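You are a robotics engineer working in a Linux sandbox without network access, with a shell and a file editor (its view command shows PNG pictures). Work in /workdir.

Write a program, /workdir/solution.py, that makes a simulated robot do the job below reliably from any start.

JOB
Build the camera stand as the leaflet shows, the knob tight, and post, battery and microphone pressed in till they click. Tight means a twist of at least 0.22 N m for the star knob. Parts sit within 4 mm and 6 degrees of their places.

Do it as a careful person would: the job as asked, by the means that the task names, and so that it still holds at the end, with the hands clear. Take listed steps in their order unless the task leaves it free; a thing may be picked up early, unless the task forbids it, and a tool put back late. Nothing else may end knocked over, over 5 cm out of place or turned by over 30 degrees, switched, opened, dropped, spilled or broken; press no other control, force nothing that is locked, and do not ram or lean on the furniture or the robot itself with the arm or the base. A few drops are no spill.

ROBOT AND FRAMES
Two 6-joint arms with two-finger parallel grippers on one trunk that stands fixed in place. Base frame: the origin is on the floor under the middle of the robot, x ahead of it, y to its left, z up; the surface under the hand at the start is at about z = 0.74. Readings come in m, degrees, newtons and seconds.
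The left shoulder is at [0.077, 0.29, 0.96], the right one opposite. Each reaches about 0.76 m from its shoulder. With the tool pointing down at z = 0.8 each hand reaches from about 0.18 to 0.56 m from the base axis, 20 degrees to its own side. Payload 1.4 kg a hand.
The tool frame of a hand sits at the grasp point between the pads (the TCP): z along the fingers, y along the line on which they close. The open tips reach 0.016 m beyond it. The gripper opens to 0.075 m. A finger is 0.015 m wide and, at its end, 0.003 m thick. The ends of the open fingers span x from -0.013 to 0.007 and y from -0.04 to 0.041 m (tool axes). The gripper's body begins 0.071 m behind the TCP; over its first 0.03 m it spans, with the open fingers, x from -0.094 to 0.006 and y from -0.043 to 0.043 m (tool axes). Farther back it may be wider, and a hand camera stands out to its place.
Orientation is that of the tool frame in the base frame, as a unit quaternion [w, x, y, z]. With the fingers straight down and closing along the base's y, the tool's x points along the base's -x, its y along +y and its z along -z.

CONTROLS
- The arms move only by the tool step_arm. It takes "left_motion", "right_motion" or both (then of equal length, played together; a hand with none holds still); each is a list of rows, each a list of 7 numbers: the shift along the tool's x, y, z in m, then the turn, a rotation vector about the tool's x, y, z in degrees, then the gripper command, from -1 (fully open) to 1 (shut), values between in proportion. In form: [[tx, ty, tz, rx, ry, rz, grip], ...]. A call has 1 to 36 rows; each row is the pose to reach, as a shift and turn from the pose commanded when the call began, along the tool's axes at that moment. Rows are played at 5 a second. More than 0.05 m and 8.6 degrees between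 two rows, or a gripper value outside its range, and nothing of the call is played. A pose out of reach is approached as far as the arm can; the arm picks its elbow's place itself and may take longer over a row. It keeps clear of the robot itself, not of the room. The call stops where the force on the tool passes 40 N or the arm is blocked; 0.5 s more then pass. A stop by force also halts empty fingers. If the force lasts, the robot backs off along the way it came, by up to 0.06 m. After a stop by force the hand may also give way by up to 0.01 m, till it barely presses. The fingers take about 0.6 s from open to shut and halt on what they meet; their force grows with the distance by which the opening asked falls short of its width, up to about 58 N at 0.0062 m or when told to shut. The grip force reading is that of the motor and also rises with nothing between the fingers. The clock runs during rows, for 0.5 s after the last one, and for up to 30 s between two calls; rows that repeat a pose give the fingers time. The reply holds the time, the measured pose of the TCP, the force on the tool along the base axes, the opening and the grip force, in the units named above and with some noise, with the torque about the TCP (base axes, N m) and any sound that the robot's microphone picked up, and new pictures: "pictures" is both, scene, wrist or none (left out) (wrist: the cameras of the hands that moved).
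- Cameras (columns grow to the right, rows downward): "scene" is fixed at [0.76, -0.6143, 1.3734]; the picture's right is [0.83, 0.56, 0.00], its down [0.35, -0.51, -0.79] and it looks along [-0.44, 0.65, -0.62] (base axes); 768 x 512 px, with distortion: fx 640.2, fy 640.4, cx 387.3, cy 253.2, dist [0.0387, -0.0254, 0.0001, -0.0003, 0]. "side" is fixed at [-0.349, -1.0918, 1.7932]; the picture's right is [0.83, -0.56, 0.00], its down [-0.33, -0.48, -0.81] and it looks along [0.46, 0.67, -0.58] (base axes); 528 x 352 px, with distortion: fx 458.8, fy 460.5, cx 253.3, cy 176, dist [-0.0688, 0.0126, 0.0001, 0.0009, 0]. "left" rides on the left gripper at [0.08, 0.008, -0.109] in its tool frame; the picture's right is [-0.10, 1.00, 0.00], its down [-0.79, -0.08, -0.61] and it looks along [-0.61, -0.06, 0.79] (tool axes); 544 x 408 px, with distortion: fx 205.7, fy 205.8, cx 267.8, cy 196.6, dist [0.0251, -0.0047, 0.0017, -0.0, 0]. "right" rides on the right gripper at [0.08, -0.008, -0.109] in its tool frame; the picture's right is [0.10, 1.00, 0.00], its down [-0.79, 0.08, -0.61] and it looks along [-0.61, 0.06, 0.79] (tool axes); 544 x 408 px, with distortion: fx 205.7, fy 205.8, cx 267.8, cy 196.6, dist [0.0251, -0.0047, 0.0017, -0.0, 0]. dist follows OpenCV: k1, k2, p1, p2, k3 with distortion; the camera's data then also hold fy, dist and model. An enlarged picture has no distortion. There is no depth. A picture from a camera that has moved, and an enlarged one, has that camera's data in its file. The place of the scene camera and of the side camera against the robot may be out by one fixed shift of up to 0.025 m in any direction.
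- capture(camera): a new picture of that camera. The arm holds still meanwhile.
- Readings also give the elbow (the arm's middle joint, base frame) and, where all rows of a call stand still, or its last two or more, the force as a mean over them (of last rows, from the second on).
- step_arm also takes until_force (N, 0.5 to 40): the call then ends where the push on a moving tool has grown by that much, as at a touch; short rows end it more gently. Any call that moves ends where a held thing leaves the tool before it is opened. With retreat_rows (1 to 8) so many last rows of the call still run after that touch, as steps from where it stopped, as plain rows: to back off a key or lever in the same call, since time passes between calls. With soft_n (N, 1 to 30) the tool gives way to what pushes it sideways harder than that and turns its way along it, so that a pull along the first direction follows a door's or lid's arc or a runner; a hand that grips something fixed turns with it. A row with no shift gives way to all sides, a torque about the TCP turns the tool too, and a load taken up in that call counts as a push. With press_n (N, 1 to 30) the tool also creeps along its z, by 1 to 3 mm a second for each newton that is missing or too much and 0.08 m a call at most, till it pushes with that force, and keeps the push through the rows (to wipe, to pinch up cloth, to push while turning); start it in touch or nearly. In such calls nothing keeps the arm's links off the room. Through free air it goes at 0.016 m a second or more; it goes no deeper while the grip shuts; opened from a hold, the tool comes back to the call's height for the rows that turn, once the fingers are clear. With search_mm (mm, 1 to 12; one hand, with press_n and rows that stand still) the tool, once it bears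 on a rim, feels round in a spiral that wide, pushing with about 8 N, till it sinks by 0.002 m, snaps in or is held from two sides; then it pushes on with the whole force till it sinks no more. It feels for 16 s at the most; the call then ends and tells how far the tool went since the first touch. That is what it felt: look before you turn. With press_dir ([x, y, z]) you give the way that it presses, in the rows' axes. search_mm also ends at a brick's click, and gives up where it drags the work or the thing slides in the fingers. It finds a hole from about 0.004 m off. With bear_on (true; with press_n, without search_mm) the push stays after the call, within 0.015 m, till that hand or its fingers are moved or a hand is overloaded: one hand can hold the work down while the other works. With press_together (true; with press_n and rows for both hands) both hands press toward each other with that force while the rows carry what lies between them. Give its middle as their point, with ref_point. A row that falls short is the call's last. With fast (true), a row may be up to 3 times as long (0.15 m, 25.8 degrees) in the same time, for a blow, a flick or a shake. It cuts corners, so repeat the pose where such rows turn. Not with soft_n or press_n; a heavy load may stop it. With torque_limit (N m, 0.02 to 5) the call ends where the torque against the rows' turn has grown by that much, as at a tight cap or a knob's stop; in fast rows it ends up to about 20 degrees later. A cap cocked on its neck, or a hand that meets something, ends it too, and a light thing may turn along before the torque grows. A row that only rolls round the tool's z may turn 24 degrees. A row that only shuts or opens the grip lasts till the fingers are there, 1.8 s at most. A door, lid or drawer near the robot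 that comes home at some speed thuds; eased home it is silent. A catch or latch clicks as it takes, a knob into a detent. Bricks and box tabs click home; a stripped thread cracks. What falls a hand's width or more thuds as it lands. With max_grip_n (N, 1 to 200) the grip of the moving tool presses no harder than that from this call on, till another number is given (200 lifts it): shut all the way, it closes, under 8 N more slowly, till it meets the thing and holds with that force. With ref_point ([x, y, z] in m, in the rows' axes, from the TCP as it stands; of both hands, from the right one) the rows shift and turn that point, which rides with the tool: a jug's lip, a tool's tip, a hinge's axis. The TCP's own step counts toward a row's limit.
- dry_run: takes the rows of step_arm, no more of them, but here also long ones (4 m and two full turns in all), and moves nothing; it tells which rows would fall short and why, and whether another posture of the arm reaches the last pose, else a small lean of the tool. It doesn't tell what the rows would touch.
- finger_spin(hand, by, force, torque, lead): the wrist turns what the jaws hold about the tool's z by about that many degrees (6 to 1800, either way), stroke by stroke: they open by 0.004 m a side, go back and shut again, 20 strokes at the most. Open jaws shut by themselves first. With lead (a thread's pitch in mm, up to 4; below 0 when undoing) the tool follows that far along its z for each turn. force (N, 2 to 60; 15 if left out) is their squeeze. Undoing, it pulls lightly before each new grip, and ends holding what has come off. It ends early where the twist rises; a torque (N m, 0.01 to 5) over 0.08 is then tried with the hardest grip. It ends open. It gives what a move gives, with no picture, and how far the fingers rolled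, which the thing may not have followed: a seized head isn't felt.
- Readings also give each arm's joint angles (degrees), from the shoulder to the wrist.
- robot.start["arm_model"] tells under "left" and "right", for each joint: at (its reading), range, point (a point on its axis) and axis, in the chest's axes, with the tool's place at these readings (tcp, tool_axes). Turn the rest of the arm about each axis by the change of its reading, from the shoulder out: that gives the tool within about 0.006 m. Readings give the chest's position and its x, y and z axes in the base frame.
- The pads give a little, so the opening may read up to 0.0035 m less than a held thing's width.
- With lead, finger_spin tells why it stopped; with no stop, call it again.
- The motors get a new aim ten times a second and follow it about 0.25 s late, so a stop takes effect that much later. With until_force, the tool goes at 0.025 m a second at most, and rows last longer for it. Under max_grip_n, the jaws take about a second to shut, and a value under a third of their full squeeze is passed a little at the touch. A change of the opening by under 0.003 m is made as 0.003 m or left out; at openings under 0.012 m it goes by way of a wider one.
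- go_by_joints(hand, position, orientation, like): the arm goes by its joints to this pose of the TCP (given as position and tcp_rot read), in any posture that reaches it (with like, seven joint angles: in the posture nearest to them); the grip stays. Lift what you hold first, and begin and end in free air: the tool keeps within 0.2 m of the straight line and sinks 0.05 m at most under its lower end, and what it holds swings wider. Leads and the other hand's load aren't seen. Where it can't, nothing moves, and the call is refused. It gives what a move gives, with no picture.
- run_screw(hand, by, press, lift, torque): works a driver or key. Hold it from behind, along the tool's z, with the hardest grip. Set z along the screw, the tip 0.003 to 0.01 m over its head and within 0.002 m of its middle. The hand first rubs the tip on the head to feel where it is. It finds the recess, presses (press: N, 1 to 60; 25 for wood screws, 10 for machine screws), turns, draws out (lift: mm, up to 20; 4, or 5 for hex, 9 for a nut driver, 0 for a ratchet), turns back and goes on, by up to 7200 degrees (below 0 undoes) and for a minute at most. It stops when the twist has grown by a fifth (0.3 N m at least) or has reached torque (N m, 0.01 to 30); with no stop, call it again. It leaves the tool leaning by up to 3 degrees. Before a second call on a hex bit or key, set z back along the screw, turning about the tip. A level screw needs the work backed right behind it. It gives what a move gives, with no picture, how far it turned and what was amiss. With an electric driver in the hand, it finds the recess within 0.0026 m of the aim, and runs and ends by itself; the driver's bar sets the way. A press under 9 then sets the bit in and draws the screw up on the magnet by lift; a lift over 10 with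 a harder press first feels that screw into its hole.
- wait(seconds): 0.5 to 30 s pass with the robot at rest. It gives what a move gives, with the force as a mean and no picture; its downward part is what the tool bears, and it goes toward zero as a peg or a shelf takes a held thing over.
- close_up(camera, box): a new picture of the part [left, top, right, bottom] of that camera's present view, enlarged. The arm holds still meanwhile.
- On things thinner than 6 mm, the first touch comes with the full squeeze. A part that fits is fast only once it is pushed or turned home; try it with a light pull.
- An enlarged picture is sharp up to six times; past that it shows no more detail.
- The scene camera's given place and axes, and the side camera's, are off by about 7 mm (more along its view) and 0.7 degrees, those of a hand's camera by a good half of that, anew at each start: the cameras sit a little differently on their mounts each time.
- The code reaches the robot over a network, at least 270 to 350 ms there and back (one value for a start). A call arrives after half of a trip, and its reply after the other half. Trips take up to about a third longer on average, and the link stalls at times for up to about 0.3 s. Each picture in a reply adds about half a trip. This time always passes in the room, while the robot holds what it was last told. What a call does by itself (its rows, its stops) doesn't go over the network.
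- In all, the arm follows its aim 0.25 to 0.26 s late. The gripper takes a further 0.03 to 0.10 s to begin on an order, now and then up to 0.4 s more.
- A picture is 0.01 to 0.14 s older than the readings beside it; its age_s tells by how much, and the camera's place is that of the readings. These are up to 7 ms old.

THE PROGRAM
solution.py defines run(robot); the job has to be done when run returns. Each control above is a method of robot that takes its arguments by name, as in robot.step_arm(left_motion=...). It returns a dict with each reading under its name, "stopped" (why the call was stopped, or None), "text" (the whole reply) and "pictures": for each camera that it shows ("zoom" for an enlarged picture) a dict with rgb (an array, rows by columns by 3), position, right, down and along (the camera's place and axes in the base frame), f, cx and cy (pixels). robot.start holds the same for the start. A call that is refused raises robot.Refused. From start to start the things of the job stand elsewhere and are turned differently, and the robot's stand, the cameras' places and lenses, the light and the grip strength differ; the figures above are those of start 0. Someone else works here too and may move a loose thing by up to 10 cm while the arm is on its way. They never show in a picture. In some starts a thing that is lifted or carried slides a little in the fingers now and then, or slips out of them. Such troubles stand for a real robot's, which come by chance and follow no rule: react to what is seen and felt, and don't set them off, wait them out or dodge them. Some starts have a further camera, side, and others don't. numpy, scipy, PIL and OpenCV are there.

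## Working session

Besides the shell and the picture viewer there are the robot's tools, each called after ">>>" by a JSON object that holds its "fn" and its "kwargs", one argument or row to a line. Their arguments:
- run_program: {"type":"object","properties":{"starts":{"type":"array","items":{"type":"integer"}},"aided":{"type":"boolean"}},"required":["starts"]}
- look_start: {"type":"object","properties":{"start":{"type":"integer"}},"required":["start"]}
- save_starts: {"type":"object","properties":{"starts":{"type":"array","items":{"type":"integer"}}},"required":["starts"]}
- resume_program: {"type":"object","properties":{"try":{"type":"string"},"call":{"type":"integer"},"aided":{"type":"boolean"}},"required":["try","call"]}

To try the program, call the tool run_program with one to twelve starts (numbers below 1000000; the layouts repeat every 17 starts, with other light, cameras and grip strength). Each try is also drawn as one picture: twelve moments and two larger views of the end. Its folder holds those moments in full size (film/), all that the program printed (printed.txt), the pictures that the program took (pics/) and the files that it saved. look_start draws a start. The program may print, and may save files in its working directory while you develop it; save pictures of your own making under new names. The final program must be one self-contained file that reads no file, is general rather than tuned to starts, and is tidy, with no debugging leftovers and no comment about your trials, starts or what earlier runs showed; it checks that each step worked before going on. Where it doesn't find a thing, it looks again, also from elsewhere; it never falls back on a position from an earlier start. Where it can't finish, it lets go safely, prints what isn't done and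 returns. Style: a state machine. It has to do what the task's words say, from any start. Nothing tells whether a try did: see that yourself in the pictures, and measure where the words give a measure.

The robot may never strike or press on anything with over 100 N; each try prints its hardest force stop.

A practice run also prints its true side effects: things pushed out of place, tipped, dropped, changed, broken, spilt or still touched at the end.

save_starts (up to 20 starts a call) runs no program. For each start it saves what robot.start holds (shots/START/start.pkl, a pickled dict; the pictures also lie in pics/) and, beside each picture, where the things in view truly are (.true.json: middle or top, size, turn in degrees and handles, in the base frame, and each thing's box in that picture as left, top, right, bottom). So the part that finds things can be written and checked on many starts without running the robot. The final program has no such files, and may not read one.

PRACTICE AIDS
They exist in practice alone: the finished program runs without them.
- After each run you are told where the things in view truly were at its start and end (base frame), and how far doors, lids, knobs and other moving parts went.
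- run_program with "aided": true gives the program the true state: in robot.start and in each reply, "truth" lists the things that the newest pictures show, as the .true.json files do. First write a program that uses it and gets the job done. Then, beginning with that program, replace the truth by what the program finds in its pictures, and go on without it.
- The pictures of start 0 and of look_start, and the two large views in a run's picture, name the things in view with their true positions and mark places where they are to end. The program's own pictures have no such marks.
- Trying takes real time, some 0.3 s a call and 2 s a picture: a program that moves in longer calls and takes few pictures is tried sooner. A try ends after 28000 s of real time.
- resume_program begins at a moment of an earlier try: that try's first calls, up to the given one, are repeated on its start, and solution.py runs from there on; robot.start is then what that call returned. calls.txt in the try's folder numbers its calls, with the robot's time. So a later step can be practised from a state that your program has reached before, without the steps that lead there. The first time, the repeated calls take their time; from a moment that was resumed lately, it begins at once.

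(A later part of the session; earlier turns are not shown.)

```bash
cd /workdir/dev/src; cat d_view.py
```

```text
# ---------------------------------------------------------------- pictures

def gradients_of(image, blur, valid=None):
    """The colour gradients of an image, and the strength that grain alone gives."""
    smooth = cv2.GaussianBlur(image, (0, 0), blur)
    gx, gy = (cv2.Sobel(smooth, cv2.CV_32F, *d, scale=0.125) for d in ((1, 0), (0, 1)))
    strength = np.sqrt((gx[::2, ::2] ** 2 + gy[::2, ::2] ** 2).sum(2))
    if valid is not None and valid[::2, ::2].any():
        strength = strength[valid[::2, ::2]]
    return gx, gy, max(float(np.percentile(strength, 35)), 0.025)


def edges_of(gx, gy, grain):
    """For eight directions, how much each pixel looks like an edge across that direction."""
    xx, yy, xy = (np.einsum("ijk,ijk->ij", a, b) for a, b in ((gx, gx), (gy, gy), (gx, gy)))
    energy = xx + yy + np.float32(1e-9)
    strength = energy / (energy + np.float32((3 * grain + 0.06) ** 2))
    maps = []
    for a in np.arange(8, dtype=np.float32) * np.float32(np.pi / 8):
        share = (xx * np.cos(a) ** 2 + yy * np.sin(a) ** 2 + xy * np.sin(2 * a)) / energy
        maps.append(cv2.GaussianBlur(strength * (np.square(share * share) - np.float32(0.2)), (0, 0), 0.7))
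    return np.array(maps)


def direction_bins(normals):
    return np.round(np.arctan2(normals[:, 1], normals[:, 0]) / (np.pi / 8)).astype(int) % 8


class View:
    """One picture without distortion, with its colour gradients at several scales."""

    def __init__(self, picture):
        rgb = np.asarray(picture["rgb"], np.uint8)
        self.f = float(picture["f"])
        self.centre = np.array([picture["cx"], picture["cy"]], float)
        if "dist" in picture and np.any(picture["dist"]):
            lens = np.array([[self.f, 0, self.centre[0]], [0, picture.get("fy", self.f), self.centre[1]], [0, 0, 1]])
            ideal = np.array([[self.f, 0, self.centre[0]], [0, self.f, self.centre[1]], [0, 0, 1]])
            maps = cv2.initUndistortRectifyMap(lens, np.array(picture["dist"], float), None, ideal,
                                               rgb.shape[1::-1], cv2.CV_32FC1)
            rgb = cv2.remap(rgb, *maps, cv2.INTER_CUBIC, borderMode=cv2.BORDER_REPLICATE)
        self.rgb, self.size = rgb, np.array(rgb.shape[1::-1])
        u, _, v = np.linalg.svd(np.array([picture["right"], picture["down"], picture["along"]], float).T)
        self.stated_pose = pose(u @ v, picture["position"])
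        self.images = [np.sqrt(rgb.astype(np.float32) + 4)]
        self.gradients, self.edge_maps, self.tint_maps, self.overheads = {}, {}, {}, {}
        self.colours = np.log(cv2.GaussianBlur(rgb.astype(np.float32), (0, 0), 1.0) + 8)
        self.white = None

    def project(self, points):
        return self.centre + self.f * points[..., :2] / np.maximum(points[..., 2:], 1e-3)

    def ray(self, pixel):
        return np.r_[(np.asarray(pixel, float) - self.centre) / self.f, 1.0]

    def inside(self, pixels, border=3):
        return ((pixels > border) & (pixels < self.size - 1 - border)).all(-1)

    def at(self, image, pixels):
        u, v = np.clip(np.round(pixels).astype(int), 0, self.size - 1).T
        return image[v, u]

    def tint_map(self, tint):
        """How well each pixel's colour, taken against the table's, agrees with a tint."""
        if tint not in self.tint_maps:
            red, green, blue = np.moveaxis(self.colours - self.white, 2, 0)
            bright = (red + green + blue) / 3
            off = np.hypot(red - green - tint[0], blue - green - tint[1]) / (0.1 + 0.4 * np.hypot(*tint[:2]))
            within = np.clip(np.minimum(bright - tint[2], tint[3] - bright) / 0.2 + 0.5, 0, 1)
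            self.tint_maps[tint] = (within / (1 + off ** 6)).astype(np.float32)
        return self.tint_maps[tint]

    def image(self, level):
        """The picture at half the size per level."""
        while len(self.images) <= level:
            self.images.append(cv2.pyrDown(self.images[-1]))
        return self.images[level]

    def gradient(self, level):
        if level not in self.gradients:
            self.gradients[level] = gradients_of(self.image(level), 0.9 if level == 0 else 0.5)
        return self.gradients[level]

    def edge_map(self, level):
        if level not in self.edge_maps:
            self.edge_maps[level] = edges_of(*self.gradient(level))
        return self.edge_maps[level]

    def edges_near(self, pixels, normals, level, reach):
        """For each pixel the likeliest edge along its normal: its offset in pixels and how clear it is."""
        gx, gy, grain = self.gradient(level)
        steps = np.arange(-reach - 1, reach + 1.1, 0.5)
        tangents = normals[:, ::-1] * [-1, 1]
        line = pixels[:, None] / 2 ** level + steps[:, None] * normals[:, None]
        sx = sy = 0
        for slide in (-1.5, 0, 1.5):
            at = (line + slide * tangents[:, None]).astype(np.float32)
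            sx = sx + cv2.remap(gx, at, None, cv2.INTER_LINEAR) / 3
            sy = sy + cv2.remap(gy, at, None, cv2.INTER_LINEAR) / 3
        across = np.linalg.norm(sx * normals[:, None, :1] + sy * normals[:, None, 1:], axis=2)
        straight = across ** 2 / ((sx * sx + sy * sy).sum(2) + 1e-9)
        before, here, after = across[:, :-2], across[:, 1:-1], across[:, 2:]
        merit = ((here >= before) & (here > after)) * np.sqrt(here) * straight[:, 1:-1] ** 2
        merit = merit * np.exp(-0.5 * (steps[1:-1] / (0.6 * reach)) ** 2)
        rows, best = np.arange(len(pixels)), merit.argmax(1)
        a, b, c = before[rows, best], here[rows, best], after[rows, best]
        offset = steps[1:-1][best] + 0.25 * (a - c) / np.minimum(a - 2 * b + c, -1e-9)
        clear = (merit[rows, best] > 0) * b * b / (b * b + (2 * grain + 0.03) ** 2) * straight[rows, best + 1] ** 2
        return np.clip(offset, -reach - 1, reach + 1) * 2 ** level, clear


class Match:
    """Fits a shape's edges to a picture. Poses are those of the shape in the camera's frame."""

    def __init__(self, view, shape, blockers=(), tint=None):
        self.view, self.shape, self.blockers, self.tint = view, shape, blockers, tint

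    def unblocked(self, points):
        """Which of the points, given in the camera's frame, are in the picture with no other thing before them."""
        seen = self.view.inside(self.view.project(points)) & (points[:, 2] > 0.02)
        for shape, back, margin in self.blockers:
            if seen.any():
                seen[seen] = ~shape.hides(back[:3, 3], apply(back, points[seen]), margin)
        return seen

    def tint_share(self, T):
        """How much of the shape's picture has the thing's colour."""
        points = apply(T, self.shape.inner)
        pixels = self.view.project(points[self.unblocked(points)])
        return float(self.view.at(self.view.tint_map(self.tint), pixels).mean()) if len(pixels) > 3 else 1.0

    def shows_accent(self, T, spots, tint):
        points = apply(T, spots)
        pixels = self.view.project(points[self.unblocked(points)])
        near = cv2.dilate(self.view.tint_map(tint), np.ones((3, 3)))
        return len(pixels) > 1 and self.view.at(near, pixels).mean() > 0.4

    def samples(self, T, most=500):
        """The edge points in sight, their pixels and normals, and which are outlines."""
        points, along, is_outline, seen = self.shape.contour(inv(T)[:3, 3])
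        self.possible = max(int(seen.sum()), 1)
        placed = apply(T, points)
        pixels = self.view.project(placed)
        seen[seen] = self.unblocked(placed[seen])
        self.in_sight = int(seen.sum())
        keep = np.flatnonzero(seen)
        if len(keep) > most:
            keep = keep[np.linspace(0, len(keep) - 1, most).astype(int)]
        ahead = self.view.project(placed[keep] + 1e-4 * along[keep] @ T[:3, :3].T)
        normals = unit(ahead - pixels[keep])[:, ::-1] * [1, -1]
        return points[keep], pixels[keep], normals, is_outline[keep]

    def slopes(self, T, points, normals):
        """Pixels along each normal per unit of the shape's twist."""
        placed = apply(T, points)
        depth = placed[:, 2:]
        g = self.view.f / depth * np.c_[normals, -(normals * placed[:, :2] / depth).sum(1)] @ T[:3, :3]
        return np.c_[g, np.cross(points, g)]

    def level_for(self, T, pixel_size):
        """The coarsest level at which a pixel covers no more than pixel_size on the shape."""
        per_metre = self.view.f / max(apply(T, self.shape.middle)[2], 0.05)
        return int(np.clip(np.floor(np.log2(pixel_size * per_metre)), 0, 4))

    def slide(self, T, level, reach):
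        """The best shift of the shape across the picture, within reach pixels: its merit and the pose."""
        points, pixels, normals, is_outline = self.samples(T, 160)
        if len(points) < 12:
            return -1.0, T
        maps = self.view.edge_map(level)
        r = int(np.ceil(reach / 2 ** level))
        key = (level, r)
        if key not in self.view.edge_maps:
            self.view.edge_maps[key] = np.pad(maps, ((0, 0), (r + 1, r + 1), (r + 1, r + 1)))
        padded = self.view.edge_maps[key]
        cells = np.round(pixels / 2 ** level).astype(int) + 1
        total = np.zeros((2 * r + 1, 2 * r + 1), np.float32)
        for (u, v), b, twice in zip(cells, direction_bins(normals), is_outline):
            total += padded[b, v:v + 2 * r + 1, u:u + 2 * r + 1] * np.float32(1 + twice)
        grid = np.arange(-r, r + 1) / max(r, 1)
        total = total / (len(points) + is_outline.sum() + 10) - 0.04 * (grid[:, None] ** 2 + grid ** 2)
        if self.tint:
            key = (level, r, self.tint)
            if key not in self.view.edge_maps:
                self.view.edge_maps[key] = np.pad(self.view.tint_map(self.tint)[::2 ** level, ::2 ** level], r + 1)
            inner = self.view.project(apply(T, self.shape.inner[::len(self.shape.inner) // 24 + 1]))
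            cells = np.round(inner[self.view.inside(inner, 2 ** level)] / 2 ** level).astype(int) + 1
            for u, v in cells:
                total += 0.25 / len(cells) * self.view.edge_maps[key][v:v + 2 * r + 1, u:u + 2 * r + 1]
        v, u = np.unravel_index(total.argmax(), total.shape)
        middle = apply(T, points.mean(0))
        seen_at = self.view.project(middle) + np.array([u - r, v - r]) * 2 ** level
        return float(total[v, u]), shift(*(self.view.ray(seen_at) * middle[2] - middle)) @ T

    def refine(self, T, expected, covariance, coarsest, finest):
        """Draws the pose T onto the edges, held toward the expected pose by its covariance.

        A seventh unknown lets the outline swell or shrink a little, as blur and bevels make it do.
        """
        stiffness = np.linalg.inv(covariance)
        information = pull = None
        for level in [*range(coarsest, finest - 1, -1), finest]:
            for reach in (3, 2):
                points, pixels, normals, is_outline = self.samples(T)
                if len(points) < 12:
                    return None
                offset, clear = self.view.edges_near(pixels, normals, level, reach)
                per_mm = self.view.f * MM / apply(T, points)[:, 2]
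                swelling = is_outline * np.hypot(0.25 * 2 ** level, 0.07 * per_mm)
                J = np.c_[self.slopes(T, points, normals), swelling]
                scatter = np.hypot(0.45 * 2 ** level, per_mm * np.where(is_outline, 0.08, 0.22))
                weight = clear / scatter ** 2 * min(0.4, 16 / max(clear.sum(), 1))
                drift, step = untwist(inv(expected) @ T), np.zeros(7)
                for width in (4, 3, 2, 2):
                    w = weight / (1 + ((offset - J @ step) / (width * scatter)) ** 2) ** 2
                    H, g = J.T @ (w[:, None] * J), J.T @ (w * offset)
                    coupling = H[6, :6] / (H[6, 6] + 1)
                    information, pull = H[:6, :6] - np.outer(H[6, :6], coupling), g[:6] - coupling * g[6]
                    step[:6] = np.linalg.solve(information + stiffness, pull - stiffness @ drift)
                    step[6] = g[6] / (H[6, 6] + 1) - coupling @ step[:6]
                T = T @ twist(step[:6])
        hits = clear * np.exp(-0.5 * ((offset - J @ step) / (1.5 * scatter)) ** 2)
        share = 1.0 + is_outline
        drift = untwist(inv(expected) @ T)
        return Fit(T, information, pull - information @ step[:6], float((hits * share).sum() / share.sum()),
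                   self.in_sight / self.possible, float(np.sqrt(drift @ stiffness @ drift)), self.in_sight)

    def locate(self, expected, covariance, turns=(0.0,)):
        """The best fit within what the covariance allows, also trying these turns about the shape's z."""
        middle = self.shape.middle
        placed = apply(expected, middle)
        if placed[2] < 0.03:
            return None
        across = np.vstack([self.slopes(expected, middle[None], n[None]) for n in np.eye(2)])
        doubt = across @ covariance @ across.T
        reach = min(3 * np.sqrt(np.linalg.eigvalsh(doubt)[-1]), 0.3 * self.view.size[0])
        level = self.level_for(expected, np.clip(self.shape.radius / 14, 1.4 * MM, 2.6 * MM))
        finest = self.level_for(expected, 0.3 * MM)
        rest = covariance - covariance @ across.T @ np.linalg.solve(doubt, across @ covariance)
        starts = [expected @ pose(rz(a)) for a in turns]
        pixel = 2 ** level * placed[2] / self.view.f
        starts = [T @ twist(d) for T in starts for d in self.variations(expected, rest, pixel, 45 // len(turns))]
        if len(starts) > 1 or reach > 1.5 * 2 ** level:
            ranked = sorted((self.slide(T, level, reach) for T in starts), key=lambda r: -r[0])
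            starts = []
            for merit, T in ranked:
                if merit > 0.7 * ranked[0][0] and len(starts) < 3 and all(
                        np.abs(self.view.project(apply(T, self.shape.corners))
                               - self.view.project(apply(S, self.shape.corners))).max() > 3 * 2 ** level
                        for S in starts):
                    starts.append(T)
        fits = []
        for T in starts:
            turn = min(turns, key=lambda a: abs(wrap(a - yaw_of(inv(expected) @ T))))
            fits.append(self.refine(T, expected @ pose(rz(turn)), covariance, level, finest))
        return max((f for f in fits if f), key=lambda f: f.score - 0.003 * f.surprise ** 2, default=None)

    def variations(self, T, covariance, pixel, most):
        """Twists that cover the covariance in steps which deform the shape's picture by some three pixels."""
        corners = self.shape.corners[::3]
        J = np.vstack([self.slopes(T, corners, np.tile(n, (len(corners), 1))) for n in np.eye(2)])
        J *= apply(T, self.shape.middle)[2] / self.view.f / pixel / np.sqrt(len(corners))
        values, vectors = np.linalg.eigh(covariance)
        root = vectors * np.sqrt(np.maximum(values, 0))
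        _, effects, ways = np.linalg.svd(J @ root, full_matrices=False)
        grid = np.zeros((1, 6))
        for k, effect in enumerate(effects[:4]):
            count = int(min(2.5 * effect / 2.5 + 0.3, 5))
            steps = np.arange(-count, count + 1) * max(2.5 / max(effect, 1e-9), 0.5)
            grid = (grid[:, None] + steps[:, None] * ways[k]).reshape(-1, 6)
        return grid[np.argsort((grid ** 2).sum(1))[:max(most, 1)]] @ root.T


class Fit:
    """A fitted pose, with the information and the remaining pull of the edges on its twist."""

    def __init__(self, T, information, pull, score, share_seen, surprise, count):
        self.pose, self.information, self.pull = T, information, pull
        self.score, self.share_seen, self.surprise, self.count = score, share_seen, surprise, count

    def covariance(self):
        return np.linalg.inv(self.information + np.linalg.inv(spread(200, 200, 200, 100, 100, 100)))


class Overhead:
    """A picture laid flat on level planes over the table, where a resting part looks the same everywhere."""

    CELL, RIM = 3 * MM, 48
    GRID = np.stack(np.meshgrid(np.arange(0.12, 0.84, CELL), np.arange(-0.5, 0.54, CELL), [TABLE]), -1)[:, :, 0]

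    def __init__(self, view, eye, blockers):
        self.view, self.eye, self.layers = view, eye, {}
        coarse = apply(inv(eye), self.GRID[::3, ::3] + 0.012 * Z)
        seen = Match(view, None, [(*b[:2], b[2] + 4 * MM) for b in blockers]).unblocked(coarse.reshape(-1, 3)).reshape(coarse.shape[:2])
        self.open = np.kron(seen, np.ones((3, 3), np.float32))[:self.GRID.shape[0], :self.GRID.shape[1]]
        depth = np.median(coarse[seen][:, 2]) if seen.any() else 1.0
        self.level = int(np.clip(np.round(np.log2(0.8 * self.CELL * view.f / depth)), 0, 4))

    def layer(self, height, tint=None):
        """The edge maps on the plane at this height, or the map of a tint."""
        key = round(height / (4 * MM)), tint
        if key not in self.layers:
            pixels = self.view.project(apply(inv(self.eye), self.GRID + key[0] * 4 * MM * Z))
            valid = self.view.inside(pixels)
            pixels = pixels.clip(-9, 9999).astype(np.float32)
            if tint:
                maps = cv2.remap(self.view.tint_map(tint), pixels, None, cv2.INTER_LINEAR)[None]
            else:
                flat = cv2.remap(self.view.image(self.level), pixels / 2 ** self.level, None, cv2.INTER_LINEAR,
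                                 borderMode=cv2.BORDER_REPLICATE)
                maps = edges_of(*gradients_of(flat, 0.5, valid))
            self.layers[key] = np.pad(maps * (valid * self.open), ((0, 0), (self.RIM,) * 2, (self.RIM,) * 2))
        return self.layers[key]

    def merits(self, part, rest):
        """For each cell, how well the part in this resting pose fits there at its best yaw, and that yaw."""
        shape, (rows, columns) = part.shape, self.open.shape
        points, along, _, seen = shape.contour(apply(inv(rest), 2 * Z))
        points, along = apply(rest, points[seen]), along[seen] @ rest[:3, :3].T
        upper = np.flatnonzero(points[:, 2] > 4 * MM)
        upper = upper[np.linspace(0, len(upper) - 1, min(len(upper), 56)).astype(int)]
        points, normals = points[upper], np.cross(along[upper], Z)
        inner = apply(rest, shape.inner[np.linspace(0, len(shape.inner) - 1, 17).astype(int)])
        tinted, in_sight = self.layer(np.median(inner[:, 2]), part.tint)[0], np.pad(self.open, self.RIM)
        around = np.vstack([points + 11 * MM * normals, points - 11 * MM * normals]) * [1, 1, 0]
        around = around[~shape.hides(apply(inv(rest), 2 * Z), apply(inv(rest), around), 8 * MM)]
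        around = around[np.linspace(0, len(around) - 1, 20).astype(int)]
        bare = self.layer(np.median(inner[:, 2]), TABLE_TINT)[0] * (1 - part.stands_out * tinted) + 0.6 * (1 - in_sight)
        if part.accent:
            spots = apply(rest, part.accent[0])
            accent = cv2.dilate(self.layer(spots[0, 2], part.accent[1])[0], np.ones((3, 3)))

        def gather(maps, places):
            total = np.zeros((rows, columns), np.float32)
            for image, (u, v) in zip(maps, np.round(places[:, :2] / self.CELL).astype(int) + self.RIM):
                total += image[v:v + rows, u:u + columns]
            return total / len(places)

        period = 2 * np.pi / (len(part.turns) if abs(rest[2, 2]) > 0.9 else 1)
        best, yaws = np.full((rows, columns), -1, np.float32), np.zeros((rows, columns))
        for yaw in np.linspace(0, period, int(period * max(shape.radius / (7 * MM), 5)), endpoint=False):
            R = rz(yaw).T
            edges = gather([self.layer(z)[b] for z, b in zip(points[:, 2], direction_bins(normals @ R))], points @ R)
            share = np.maximum(gather([in_sight] * len(inner), inner @ R), 0.7)
            merit = (edges + 0.08) * (0.25 + gather([tinted] * len(inner), inner @ R) / share) / share
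            merit *= np.minimum(gather([bare] * len(around), around @ R) + 0.15, 1) ** 2
            if part.accent:
                merit *= 0.3 + gather([accent] * len(spots), spots @ R)
            yaws[merit > best] = yaw
            best = np.maximum(best, merit)
        return best, yaws
```

```bash
cd /workdir/dev/src; cat f_sight.py h_hands.py
```

```text
# ------------------------------------------------------------------- sight

SIDE_MOUNTS = {side: pose(Rotation.from_matrix([[0.097 * s, -0.7871, -0.6091], [0.9953, 0.0767 * s, 0.0594 * s],
                                                [0, -0.612, 0.7909]]).as_matrix(), (0.08, -0.008 * s, -0.109))
               for side, s in SIDE.items()}
ON_TABLE = spread(300, 300, 0.3, 0.1, 0.1, 30)
WORK_AREA = np.array([(x, y, TABLE) for x in np.arange(0.2, 0.8, 0.06) for y in np.arange(-0.42, 0.5, 0.06)])


def along_link(a, b):
    z = unit(b - a)
    x = unit(np.cross(z, (0.1, 1, 0.01)))
    return pose(np.array([x, np.cross(z, x), z]).T, a)


class Sight:
    """Keeps the belief true to the pictures: follows the parts that are known and seeks the others."""

    def __init__(self, robot, belief, openings):
        self.robot, self.belief, self.openings = robot, belief, openings
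        self.lenses, self.whites, self.frames = {}, {}, {}
        self.marks = {name: 0.0 for name, part in PARTS.items() if part.mark is not None}
        for camera, picture in robot.start["pictures"].items():
            view = self.lenses[camera] = View(picture)
            if camera in SIDE:
                self.frames[camera] = camera + " eye"
                belief.put(camera + " eye", camera, SIDE_MOUNTS[camera], spread(3.5, 3.5, 6, 0.4, 0.4, 0.4))
            else:
                self.frames[camera] = camera
                belief.put(camera, None, view.stated_pose, spread(14, 14, 18, 0.6, 0.6, 0.6))

    def known(self):
        return [name for name in PARTS if name in self.belief]

    def snap(self, camera, points=None, border=0.02):
        """A new picture: the whole view, or enlarged round these points. None if they are out of view."""
        if points is None:
            return self.develop(camera, self.robot.capture(camera=camera)["pictures"][camera], True)
        lens = self.lenses[camera]
        placed = apply(inv(self.belief.where(self.frames[camera])), points)
        placed = placed[(placed[:, 2] > 0.03) & lens.inside(lens.project(placed), -20)]
        if not len(placed):
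            return None
        pixels, margin = lens.project(placed), lens.f * border / np.median(placed[:, 2])
        low, high = pixels.min(0) - margin, pixels.max(0) + margin
        half = lens.size / 2 * np.clip(((high - low) / lens.size).max(), 1 / 6, 0.95)
        middle = np.clip((low + high) / 2, half, lens.size - half)
        box = [int(round(v)) for v in np.r_[middle - half, middle + half]]
        return self.develop(camera, self.robot.close_up(camera=camera, box=box)["pictures"]["zoom"], False)

    def develop(self, camera, picture, whole):
        view = View(picture)
        view.camera, view.frame = camera, self.frames[camera]
        if whole or camera not in self.whites:
            points = apply(inv(self.belief.where(view.frame)), WORK_AREA[np.abs(WORK_AREA[:, 0] - 0.44) < 0.2])
            seen = Match(view, None, self.blockers(view.frame)).unblocked(points)
            colours = view.at(view.colours, view.project(points[seen]))
            if len(colours) > 15:
                colours = colours[np.argsort(colours.sum(1))]
                self.whites[camera] = np.median(colours[len(colours) // 2:len(colours) * 9 // 10], 0)
        view.white = self.whites.get(camera, np.percentile(view.colours[::8, ::8], 75, (0, 1)))
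        return view

    def blockers(self, frame, but=None):
        """Whatever may stand before a thing: its shape, the camera's pose in it, and a margin."""
        belief, things = self.belief, []
        for side in SIDE:
            tool, mounting = belief.where(side), belief.mounting(side)
            things += [(FINGERS[s], tool @ shift(y=s * self.openings[side] / 2), 1.5 * MM) for s in (-1, 1)]
            things.append((HAND, tool, 4 * MM))
            if frame != side + " eye":
                joints = apply(mounting, chain(side, belief.joints[side])[1])
                stalk = apply(tool, [(-0.015, 0, -0.113), (0.09, 0, -0.115)])
                things += [(shape, along_link(a, b), 0.0) for shape, a, b in (
                    (LINK, joints[1], joints[2]), (LINK, joints[2], joints[3]), (WRIST, joints[3], joints[4]),
                    (STALK, *stalk))]
        things += [(PARTS[name].shape, belief.where(name), 0.8 * MM) for name in self.known() if name != but]
        eye = belief.where(frame)
        return [(shape, inv(T) @ eye, margin) for shape, T, margin in things]

    def matcher(self, view, name):
        return Match(view, PARTS[name].shape, self.blockers(view.frame, name), PARTS[name].tint)

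    def take_in(self, view, name, fit):
        self.belief.observe(view.frame, name, fit.pose, fit.covariance(), fit.covariance() @ fit.pull)

    def calibrate(self, view):
        """Places a hand's camera on its hand by the open fingers."""
        expected, covariance = self.belief.doubt(view.frame, view.camera)
        fit = Match(view, OPEN_FINGERS).locate(expected, covariance)
        trace("fingers", view.camera, fit and round(fit.score, 2))  #dev
        if fit is None or fit.score < 0.5:
            return False
        fit.information = np.linalg.inv(np.linalg.inv(fit.information) + spread(0.25, 0.15, 0.3, 0.4, 0.4, 0.4))
        fit.pull = np.zeros(6)
        self.take_in(view, view.camera, fit)
        return True

    def slack(self, name):
        """What may have shifted unseen, and how: a held part between the pads, or the foot of a pile on the table."""
        root = self.belief.root(name)
        if root in SIDE:
            A = adjoint(self.belief.between(name, root)[0])
            return name, A @ spread(4, 0.1, 4, 0.3, 6, 0.3) @ A.T
        T = self.belief.where(root)
        return root, about(T, apply(T, PARTS[root].shape.centre), spread(5, 5, 0.05, 0.05, 0.05, 4))

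    def follow(self, view, name, widen=1.0):
        """Looks for a part where it is believed to be, and failing that, within its slack.

        True if it is there, False if it should be in sight but is not, None if the picture cannot tell.
        """
        match = self.matcher(view, name)
        expected, covariance = self.belief.doubt(view.frame, name)
        match.samples(expected)
        if match.in_sight < 25 or match.in_sight < 0.12 * match.possible:
            return None
        well_seen = match.in_sight > 0.5 * match.possible
        covariance = 2 * covariance + spread(*SETTLED)
        fit = match.locate(expected, covariance)
        good = self.credible(match, fit, 0.42)
        if widen and not (good and fit.score > 0.52 and fit.surprise < 3.2):
            loose, slack = self.slack(name)
            A = widen * adjoint(self.belief.between(name, loose)[0])
            wide = match.locate(expected, covariance + A @ slack @ A.T)
            if (self.credible(match, wide, 0.5) and wide.share_seen > 0.25
                    and (not good or fit.surprise > 3.2 or wide.score > fit.score + 0.12)):
                trace("  shifted", name, loose)  #dev
                self.belief.loosen(loose, widen ** 2 * slack)
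                fit, good = wide, True
        trace_fit(self, view, name, match, fit, expected, good, None)  #dev
        if not good:
            return False if well_seen else None
        self.belief.loosen(name, spread(*SETTLED))
        self.take_in(view, name, fit)
        self.read_mark(view, name)
        return True

    @staticmethod
    def credible(match, fit, least):
        return (fit is not None and fit.count >= 25 and fit.score > least + 4 / fit.count and fit.surprise < 5
                and match.tint_share(fit.pose) > 0.35)

    def read_mark(self, view, name):
        """Tells the marked face of a part from the plain one opposite, and turns the belief round if need be."""
        part = PARTS[name]
        if part.mark is None:
            return
        reverse = part.flip if len(part.likenesses) > len(part.turns) else part.turns[1]
        middle, width, height = part.mark
        face = np.array([middle + a * width + b * height for a in np.linspace(-1, 1, 15) for b in np.linspace(-1, 1, 9)])
        match, T = self.matcher(view, name), self.belief.between(view.frame, name)[0]
        for sign, S in ((1, T), (-1, T @ reverse)):
            points = apply(S, face)
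            facing = -unit(points.mean(0)) @ S[:3, :3] @ unit(np.cross(width, height))
            pixels = view.project(points[match.unblocked(points)])
            if facing > 0.25 and len(pixels) > 0.6 * len(face) and np.ptp(pixels, axis=0).min() > 14:
                low, high = np.percentile(view.at(view.colours, pixels).mean(1), (8, 92))
                self.marks[name] += sign * facing * np.clip((high - low - 0.38) / 0.2, -1, 1)
                trace("mark", name, sign, round(high - low, 2), round(self.marks[name], 2))  #dev
        if self.marks[name] < 0:
            self.belief.relabel(name, reverse)
            self.marks[name] *= -1

    def corners(self, name):
        return apply(self.belief.where(name), PARTS[name].shape.corners)

    def in_sight(self, camera, name):
        """The share of a part's edges that a camera can see now."""
        frame = self.frames[camera]
        match = Match(self.lenses[camera], PARTS[name].shape, self.blockers(frame, name))
        match.samples(self.belief.between(frame, name)[0])
        return match.in_sight / match.possible

    def look(self, camera, names, points=None, border=0.02, widen=1.0):
        """Takes an enlarged picture of some points (or of the first part) and follows the parts in it."""
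        if self.in_sight(camera, names[0]) < 0.12:
            return dict.fromkeys(names)
        view = self.snap(camera, self.corners(names[0]) if points is None else points, border)
        return {name: view and self.follow(view, name, widen) for name in names if name in self.belief}

    def overview(self, camera, picture=None):
        """A whole picture, with the largest known parts followed in it."""
        view = self.snap(camera) if picture is None else self.develop(camera, picture, True)
        for name in ("plate", "block"):
            if name in self.belief:
                self.follow(view, name)
        return view

    def seek(self, view, name, rests, near=None, within=1.0, lean=0.3):
        """Seeks a resting part in a whole picture, and makes sure of it in an enlarged one."""
        part, eye, tries = PARTS[name], self.belief.where(view.frame), []
        guesses = self.guesses(view, name, rests, near, within)
        for T in guesses + [T @ pose(rz(np.pi)) for T in guesses if name in ("plate", "block")]:
            fit = self.judge(view, name, T, lean)
            tries.append((fit.score, self.laid(part, T, eye @ fit.pose)) if fit else (0.0, T))
        tries.sort(key=lambda t: -t[0])
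        best, least = None, 0.46
        for score, T in tries[:2 + (len(tries) > 2 and tries[2][0] > 0)]:
            if least < 0.62 and (best is None or score > 0):
                close = self.snap(view.camera, apply(T, part.shape.corners), 0.035)
                fit = close and self.judge(close, name, T, lean)
                if fit and fit.score > least:
                    best, least = (close, name, T, fit, lean), fit.score
        if best:
            self.adopt(*best)
        return best is not None

    @staticmethod
    def laid(part, rest, seen):
        """The resting pose that is nearest to the one seen."""
        T = pose(rz(yaw_of(seen @ inv(rest)))) @ rest
        T[:2, 3] += (apply(seen, part.shape.centre) - apply(T, part.shape.centre))[:2]
        return T

    def guesses(self, view, name, rests, near=None, within=1.0):
        """The likeliest resting poses of a part in a picture, the best first."""
        part, eye = PARTS[name], self.belief.where(view.frame)
        stamp = tuple(self.known())
        if stamp not in view.overheads:
            view.overheads = {stamp: Overhead(view, eye, self.blockers(view.frame, name))}
        flat, results = view.overheads[stamp], []
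        for rest in rests:
            merits, yaws = flat.merits(part, rest)
            if near is not None:
                merits[np.linalg.norm(flat.GRID[..., :2] - near[:2], axis=2) > within] = 0
            for _ in range(4):
                v, u = np.unravel_index(merits.argmax(), merits.shape)
                results.append((merits[v, u], pose(rz(yaws[v, u]), flat.GRID[v, u]) @ rest))
                cv2.circle(merits, (int(u), int(v)), 7, 0, -1)
        results.sort(key=lambda r: -r[0])
        trace("guesses", view.camera, name, [(round(float(m), 2), (T[:2, 3] * 1e3).round().tolist()) for m, T in results[:4]])  #dev
        return [T for merit, T in results if merit > max(0.6 * results[0][0], 0.1) and self.free(name, T)][:4]

    def free(self, name, T):
        """Whether a part could be there without running through another."""
        points = apply(T, PARTS[name].shape.inner)
        return all((PARTS[thing].shape.distance(apply(inv(self.belief.where(thing)), points)) < -MM).mean() < 0.1
                   for thing in self.known() if thing != name and self.belief.root(thing) != name)

    def judge(self, view, name, T, lean=0.3):
        """Fits a part round a guessed resting pose; gives the fit if it is credible."""
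        match, eye = self.matcher(view, name), self.belief.where(view.frame)
        room, doubt = self.belief.doubt(view.frame, None)
        covariance = (about(T, apply(T, PARTS[name].shape.centre), spread(4, 4, lean, lean, lean, 6))
                      + adjoint(inv(T)) @ doubt @ adjoint(inv(T)).T)
        fit = match.locate(inv(eye) @ T, covariance)
        good = self.credible(match, fit, 0.4) and fit.share_seen > 0.45
        if good and PARTS[name].accent:
            good = match.shows_accent(fit.pose, *PARTS[name].accent)
        trace_fit(self, view, name, match, fit, inv(eye) @ T, good, "judge")  #dev
        return fit if good else None

    def adopt(self, view, name, T, fit, lean=0.0):
        """Takes a part as resting on the table, seen as the fit says."""
        part = PARTS[name]
        T = self.laid(part, T, self.belief.where(view.frame) @ fit.pose)
        covariance = ON_TABLE + (lean > 1) * spread(0, 0, lean, lean, lean, 0)
        self.belief.put(name, None, T, about(T, apply(T, part.shape.centre), covariance))
        self.take_in(view, name, fit)
        if name in self.marks:
            self.marks[name] = 0.0
            self.read_mark(view, name)


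# ------------------------------------------------------------------- hands

STIFFNESS = np.array([80.0, 80.0, 80.0, 10.0, 10.0, 10.0])
FRICTION = np.radians([0.2, 0.55, 0.3, 0.4, 0.35, 0.35])
RELUCTANCE = np.array([0.65, 1.8, 1.0, 0.35, 0.5, 0.8])
ROW_SHIFT, ROW_TURN = 0.044, 7.5 * DEG


class Mishap(Exception):
    """A move that did not go as planned."""


class Slipped(Mishap):
    """The part has left the fingers."""


def read_joints(reply, side):
    """The joint readings, made finer by the reading of the tool's position."""
    q = np.radians(np.delete(reply[side + "_joint angles"], 2))
    J = jacobian(side, q)[:3]
    miss = reply[side + "_position"] - tool_pose(side, q)[:3, 3]
    return q + J.T @ np.linalg.solve(J @ J.T + 0.02 * np.eye(3), miss)


def drag(change):
    """How far the aim has to lead each joint for friction to let it move by so much."""
    return np.clip(RELUCTANCE * change, -FRICTION, FRICTION)


class Hands:
    """Moves the soft arms. An arm's aim leads its joints by friction, by its load and by the push that is wanted."""

    def __init__(self, robot, belief):
        self.robot, self.belief, self.heard = robot, belief, ""
        self.openings, self.forces, self.aims, self.leans = {}, {}, {}, {}
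        self.grips, self.masses = dict.fromkeys(SIDE, -1.0), dict.fromkeys(SIDE, 0.0)
        for side in SIDE:
            self.aims[side], self.leans[side] = read_joints(robot.start, side), np.zeros(6)
            belief.add_arm(side, self.aims[side])
        self.note(robot.start)

    def note(self, reply):
        TRACE["t"] = reply["time_s"]  #dev
        TRACE["truth"] = reply.get("truth")  #dev
        for side in SIDE:
            self.belief.note_joints(side, read_joints(reply, side))
            self.openings[side] = reply[side + "_grip_width"]
            self.forces[side] = np.array(reply.get(side + "_mean force", reply[side + "_ft_force"]))

    def play(self, side, postures, **options):
        """Aims at these postures, one a row."""
        postures, self.heard = list(postures), ""
        while postures:
            back, rows = inv(tool_pose(side, self.aims[side])), []
            for q in postures[:36]:
                step = untwist(back @ tool_pose(side, q))
                if norm(step[3:]) > 150 * DEG:
                    break
                rows.append([*step[:3].tolist(), *np.degrees(step[3:]).tolist(), self.grips[side]])
            before = self.belief.joints[side]
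            reply = self.robot.step_arm(**{side + "_motion": rows}, pictures="none", **options)
            self.note(reply)
            self.aims[side], postures = postures[len(rows) - 1], postures[len(rows):]
            self.heard += reply["text"]
            trace_move(self, side, before, len(rows), reply)  #dev
            if reply["stopped"] or "out of reach" in reply["text"]:
                self.aims[side] = self.belief.joints[side]
                if self.masses[side] and self.openings[side] < 4 * MM:
                    raise Slipped("the part slipped out")
                raise Mishap(reply["stopped"] or "out of reach")

    def push_lead(self, side, q, force, point=None, torque=np.zeros(3)):
        """How far the aim has to lead the joints to push with this force at a point, and to turn with a torque."""
        lever = np.zeros(3) if point is None else point - self.belief.where(side)[:3, 3]
        return jacobian(side, q).T @ np.r_[force, torque + np.cross(lever, force)] / STIFFNESS

    def steady_lead(self, side, q):
        return self.leans[side] + self.push_lead(side, q, 9.81 * self.masses[side] * Z)

    def move(self, side, path, pace=1.0, dwell=2, lead=np.zeros(6), free=True, start=None):
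        """Takes the joints through these postures, easing in and out; pace is a share of the full speed."""
        start = self.belief.joints[side] if start is None else start
        fine = [start]
        for q in path:
            count = int(route_length(side, fine[-1], q) / 0.012) + 1
            fine += list(fine[-1] + (q - fine[-1]) * np.arange(1, count + 1)[:, None] / count)
        fine = np.array(fine)
        tools = [tool_pose(side, q) for q in fine]
        way = np.cumsum([0] + [max(norm(B[:3, 3] - A[:3, 3]) / ROW_SHIFT, angle_of(inv(A) @ B) / ROW_TURN, 1e-6)
                               for A, B in zip(tools, tools[1:])]) / pace
        count = int(np.ceil(way[-1])) + 2
        speeds = np.minimum(np.minimum(np.arange(count) + 1, count - np.arange(count)) / 3, 1)
        marks = np.cumsum(speeds) / speeds.sum() * way[-1]
        postures = np.array([np.interp(marks, way, joint) for joint in fine.T]).T
        drags, dragged = [], np.zeros(6)
        for change in np.diff(np.vstack([start, postures]), axis=0):
            dragged = np.clip(dragged + RELUCTANCE * change, -FRICTION, FRICTION)
            drags.append(dragged)
        aims = [q + d + self.steady_lead(side, q) + lead for q, d in zip(postures, drags)]
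        self.play(side, self.bridge(side, aims[0]) + aims + aims[-1:] * dwell)
        if free:
            self.leans[side] += 0.35 * np.clip(postures[-1] - self.belief.joints[side], -DEG, DEG)

    def bridge(self, side, q, pace=0.9):
        """Rows that lead from the present aim to just before this one."""
        aim = self.aims[side]
        D = inv(tool_pose(side, aim)) @ tool_pose(side, q)
        count = int(max(norm(D[:3, 3]) / ROW_SHIFT, angle_of(D) / ROW_TURN) / pace) + 1
        return [aim + (q - aim) * k / count for k in range(1, count)]

    def joints(self, side, T):
        """The readings at which the tool truly has this pose."""
        q = joints_for(side, inv(self.belief.mounting(side)) @ T)
        if joint_room(q) > 0:
            q = q - self.belief.joint_error(side, q)
        if joint_room(q) <= 0:
            raise Mishap("out of reach")
        return q

    def line(self, side, T, pace=0.25, **options):
        """Takes the tool straight to this pose."""
        here = self.belief.where(side)
        count = int(norm(T[:3, 3] - here[:3, 3]) / 0.01 + angle_of(inv(here) @ T) / (5 * DEG)) + 1
        self.move(side, [self.joints(side, blend(here, T, k / count)) for k in range(1, count + 1)], pace, **options)

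    def push(self, side, force, point=None, torque=np.zeros(3), rows=5, dwell=2):
        """Leans on what the hand touches, the push rising evenly over some rows."""
        q = self.belief.joints[side]
        aim = q + self.steady_lead(side, q) + self.push_lead(side, q, force, point, torque)
        steps = self.bridge(side, aim, 0.5)
        if len(steps) < rows:
            steps = [self.aims[side] + (aim - self.aims[side]) * k / rows for k in range(1, rows)]
        self.play(side, steps + [aim] * (dwell + 1))

    def set_opening(self, side, opening):
        """Opens or shuts the fingers on the spot; an opening of 0 grips."""
        self.grips[side] = float(np.clip(1 - 2 * opening / FULL_OPENING, -1, 1))
        self.play(side, [self.aims[side]] * 2)
```

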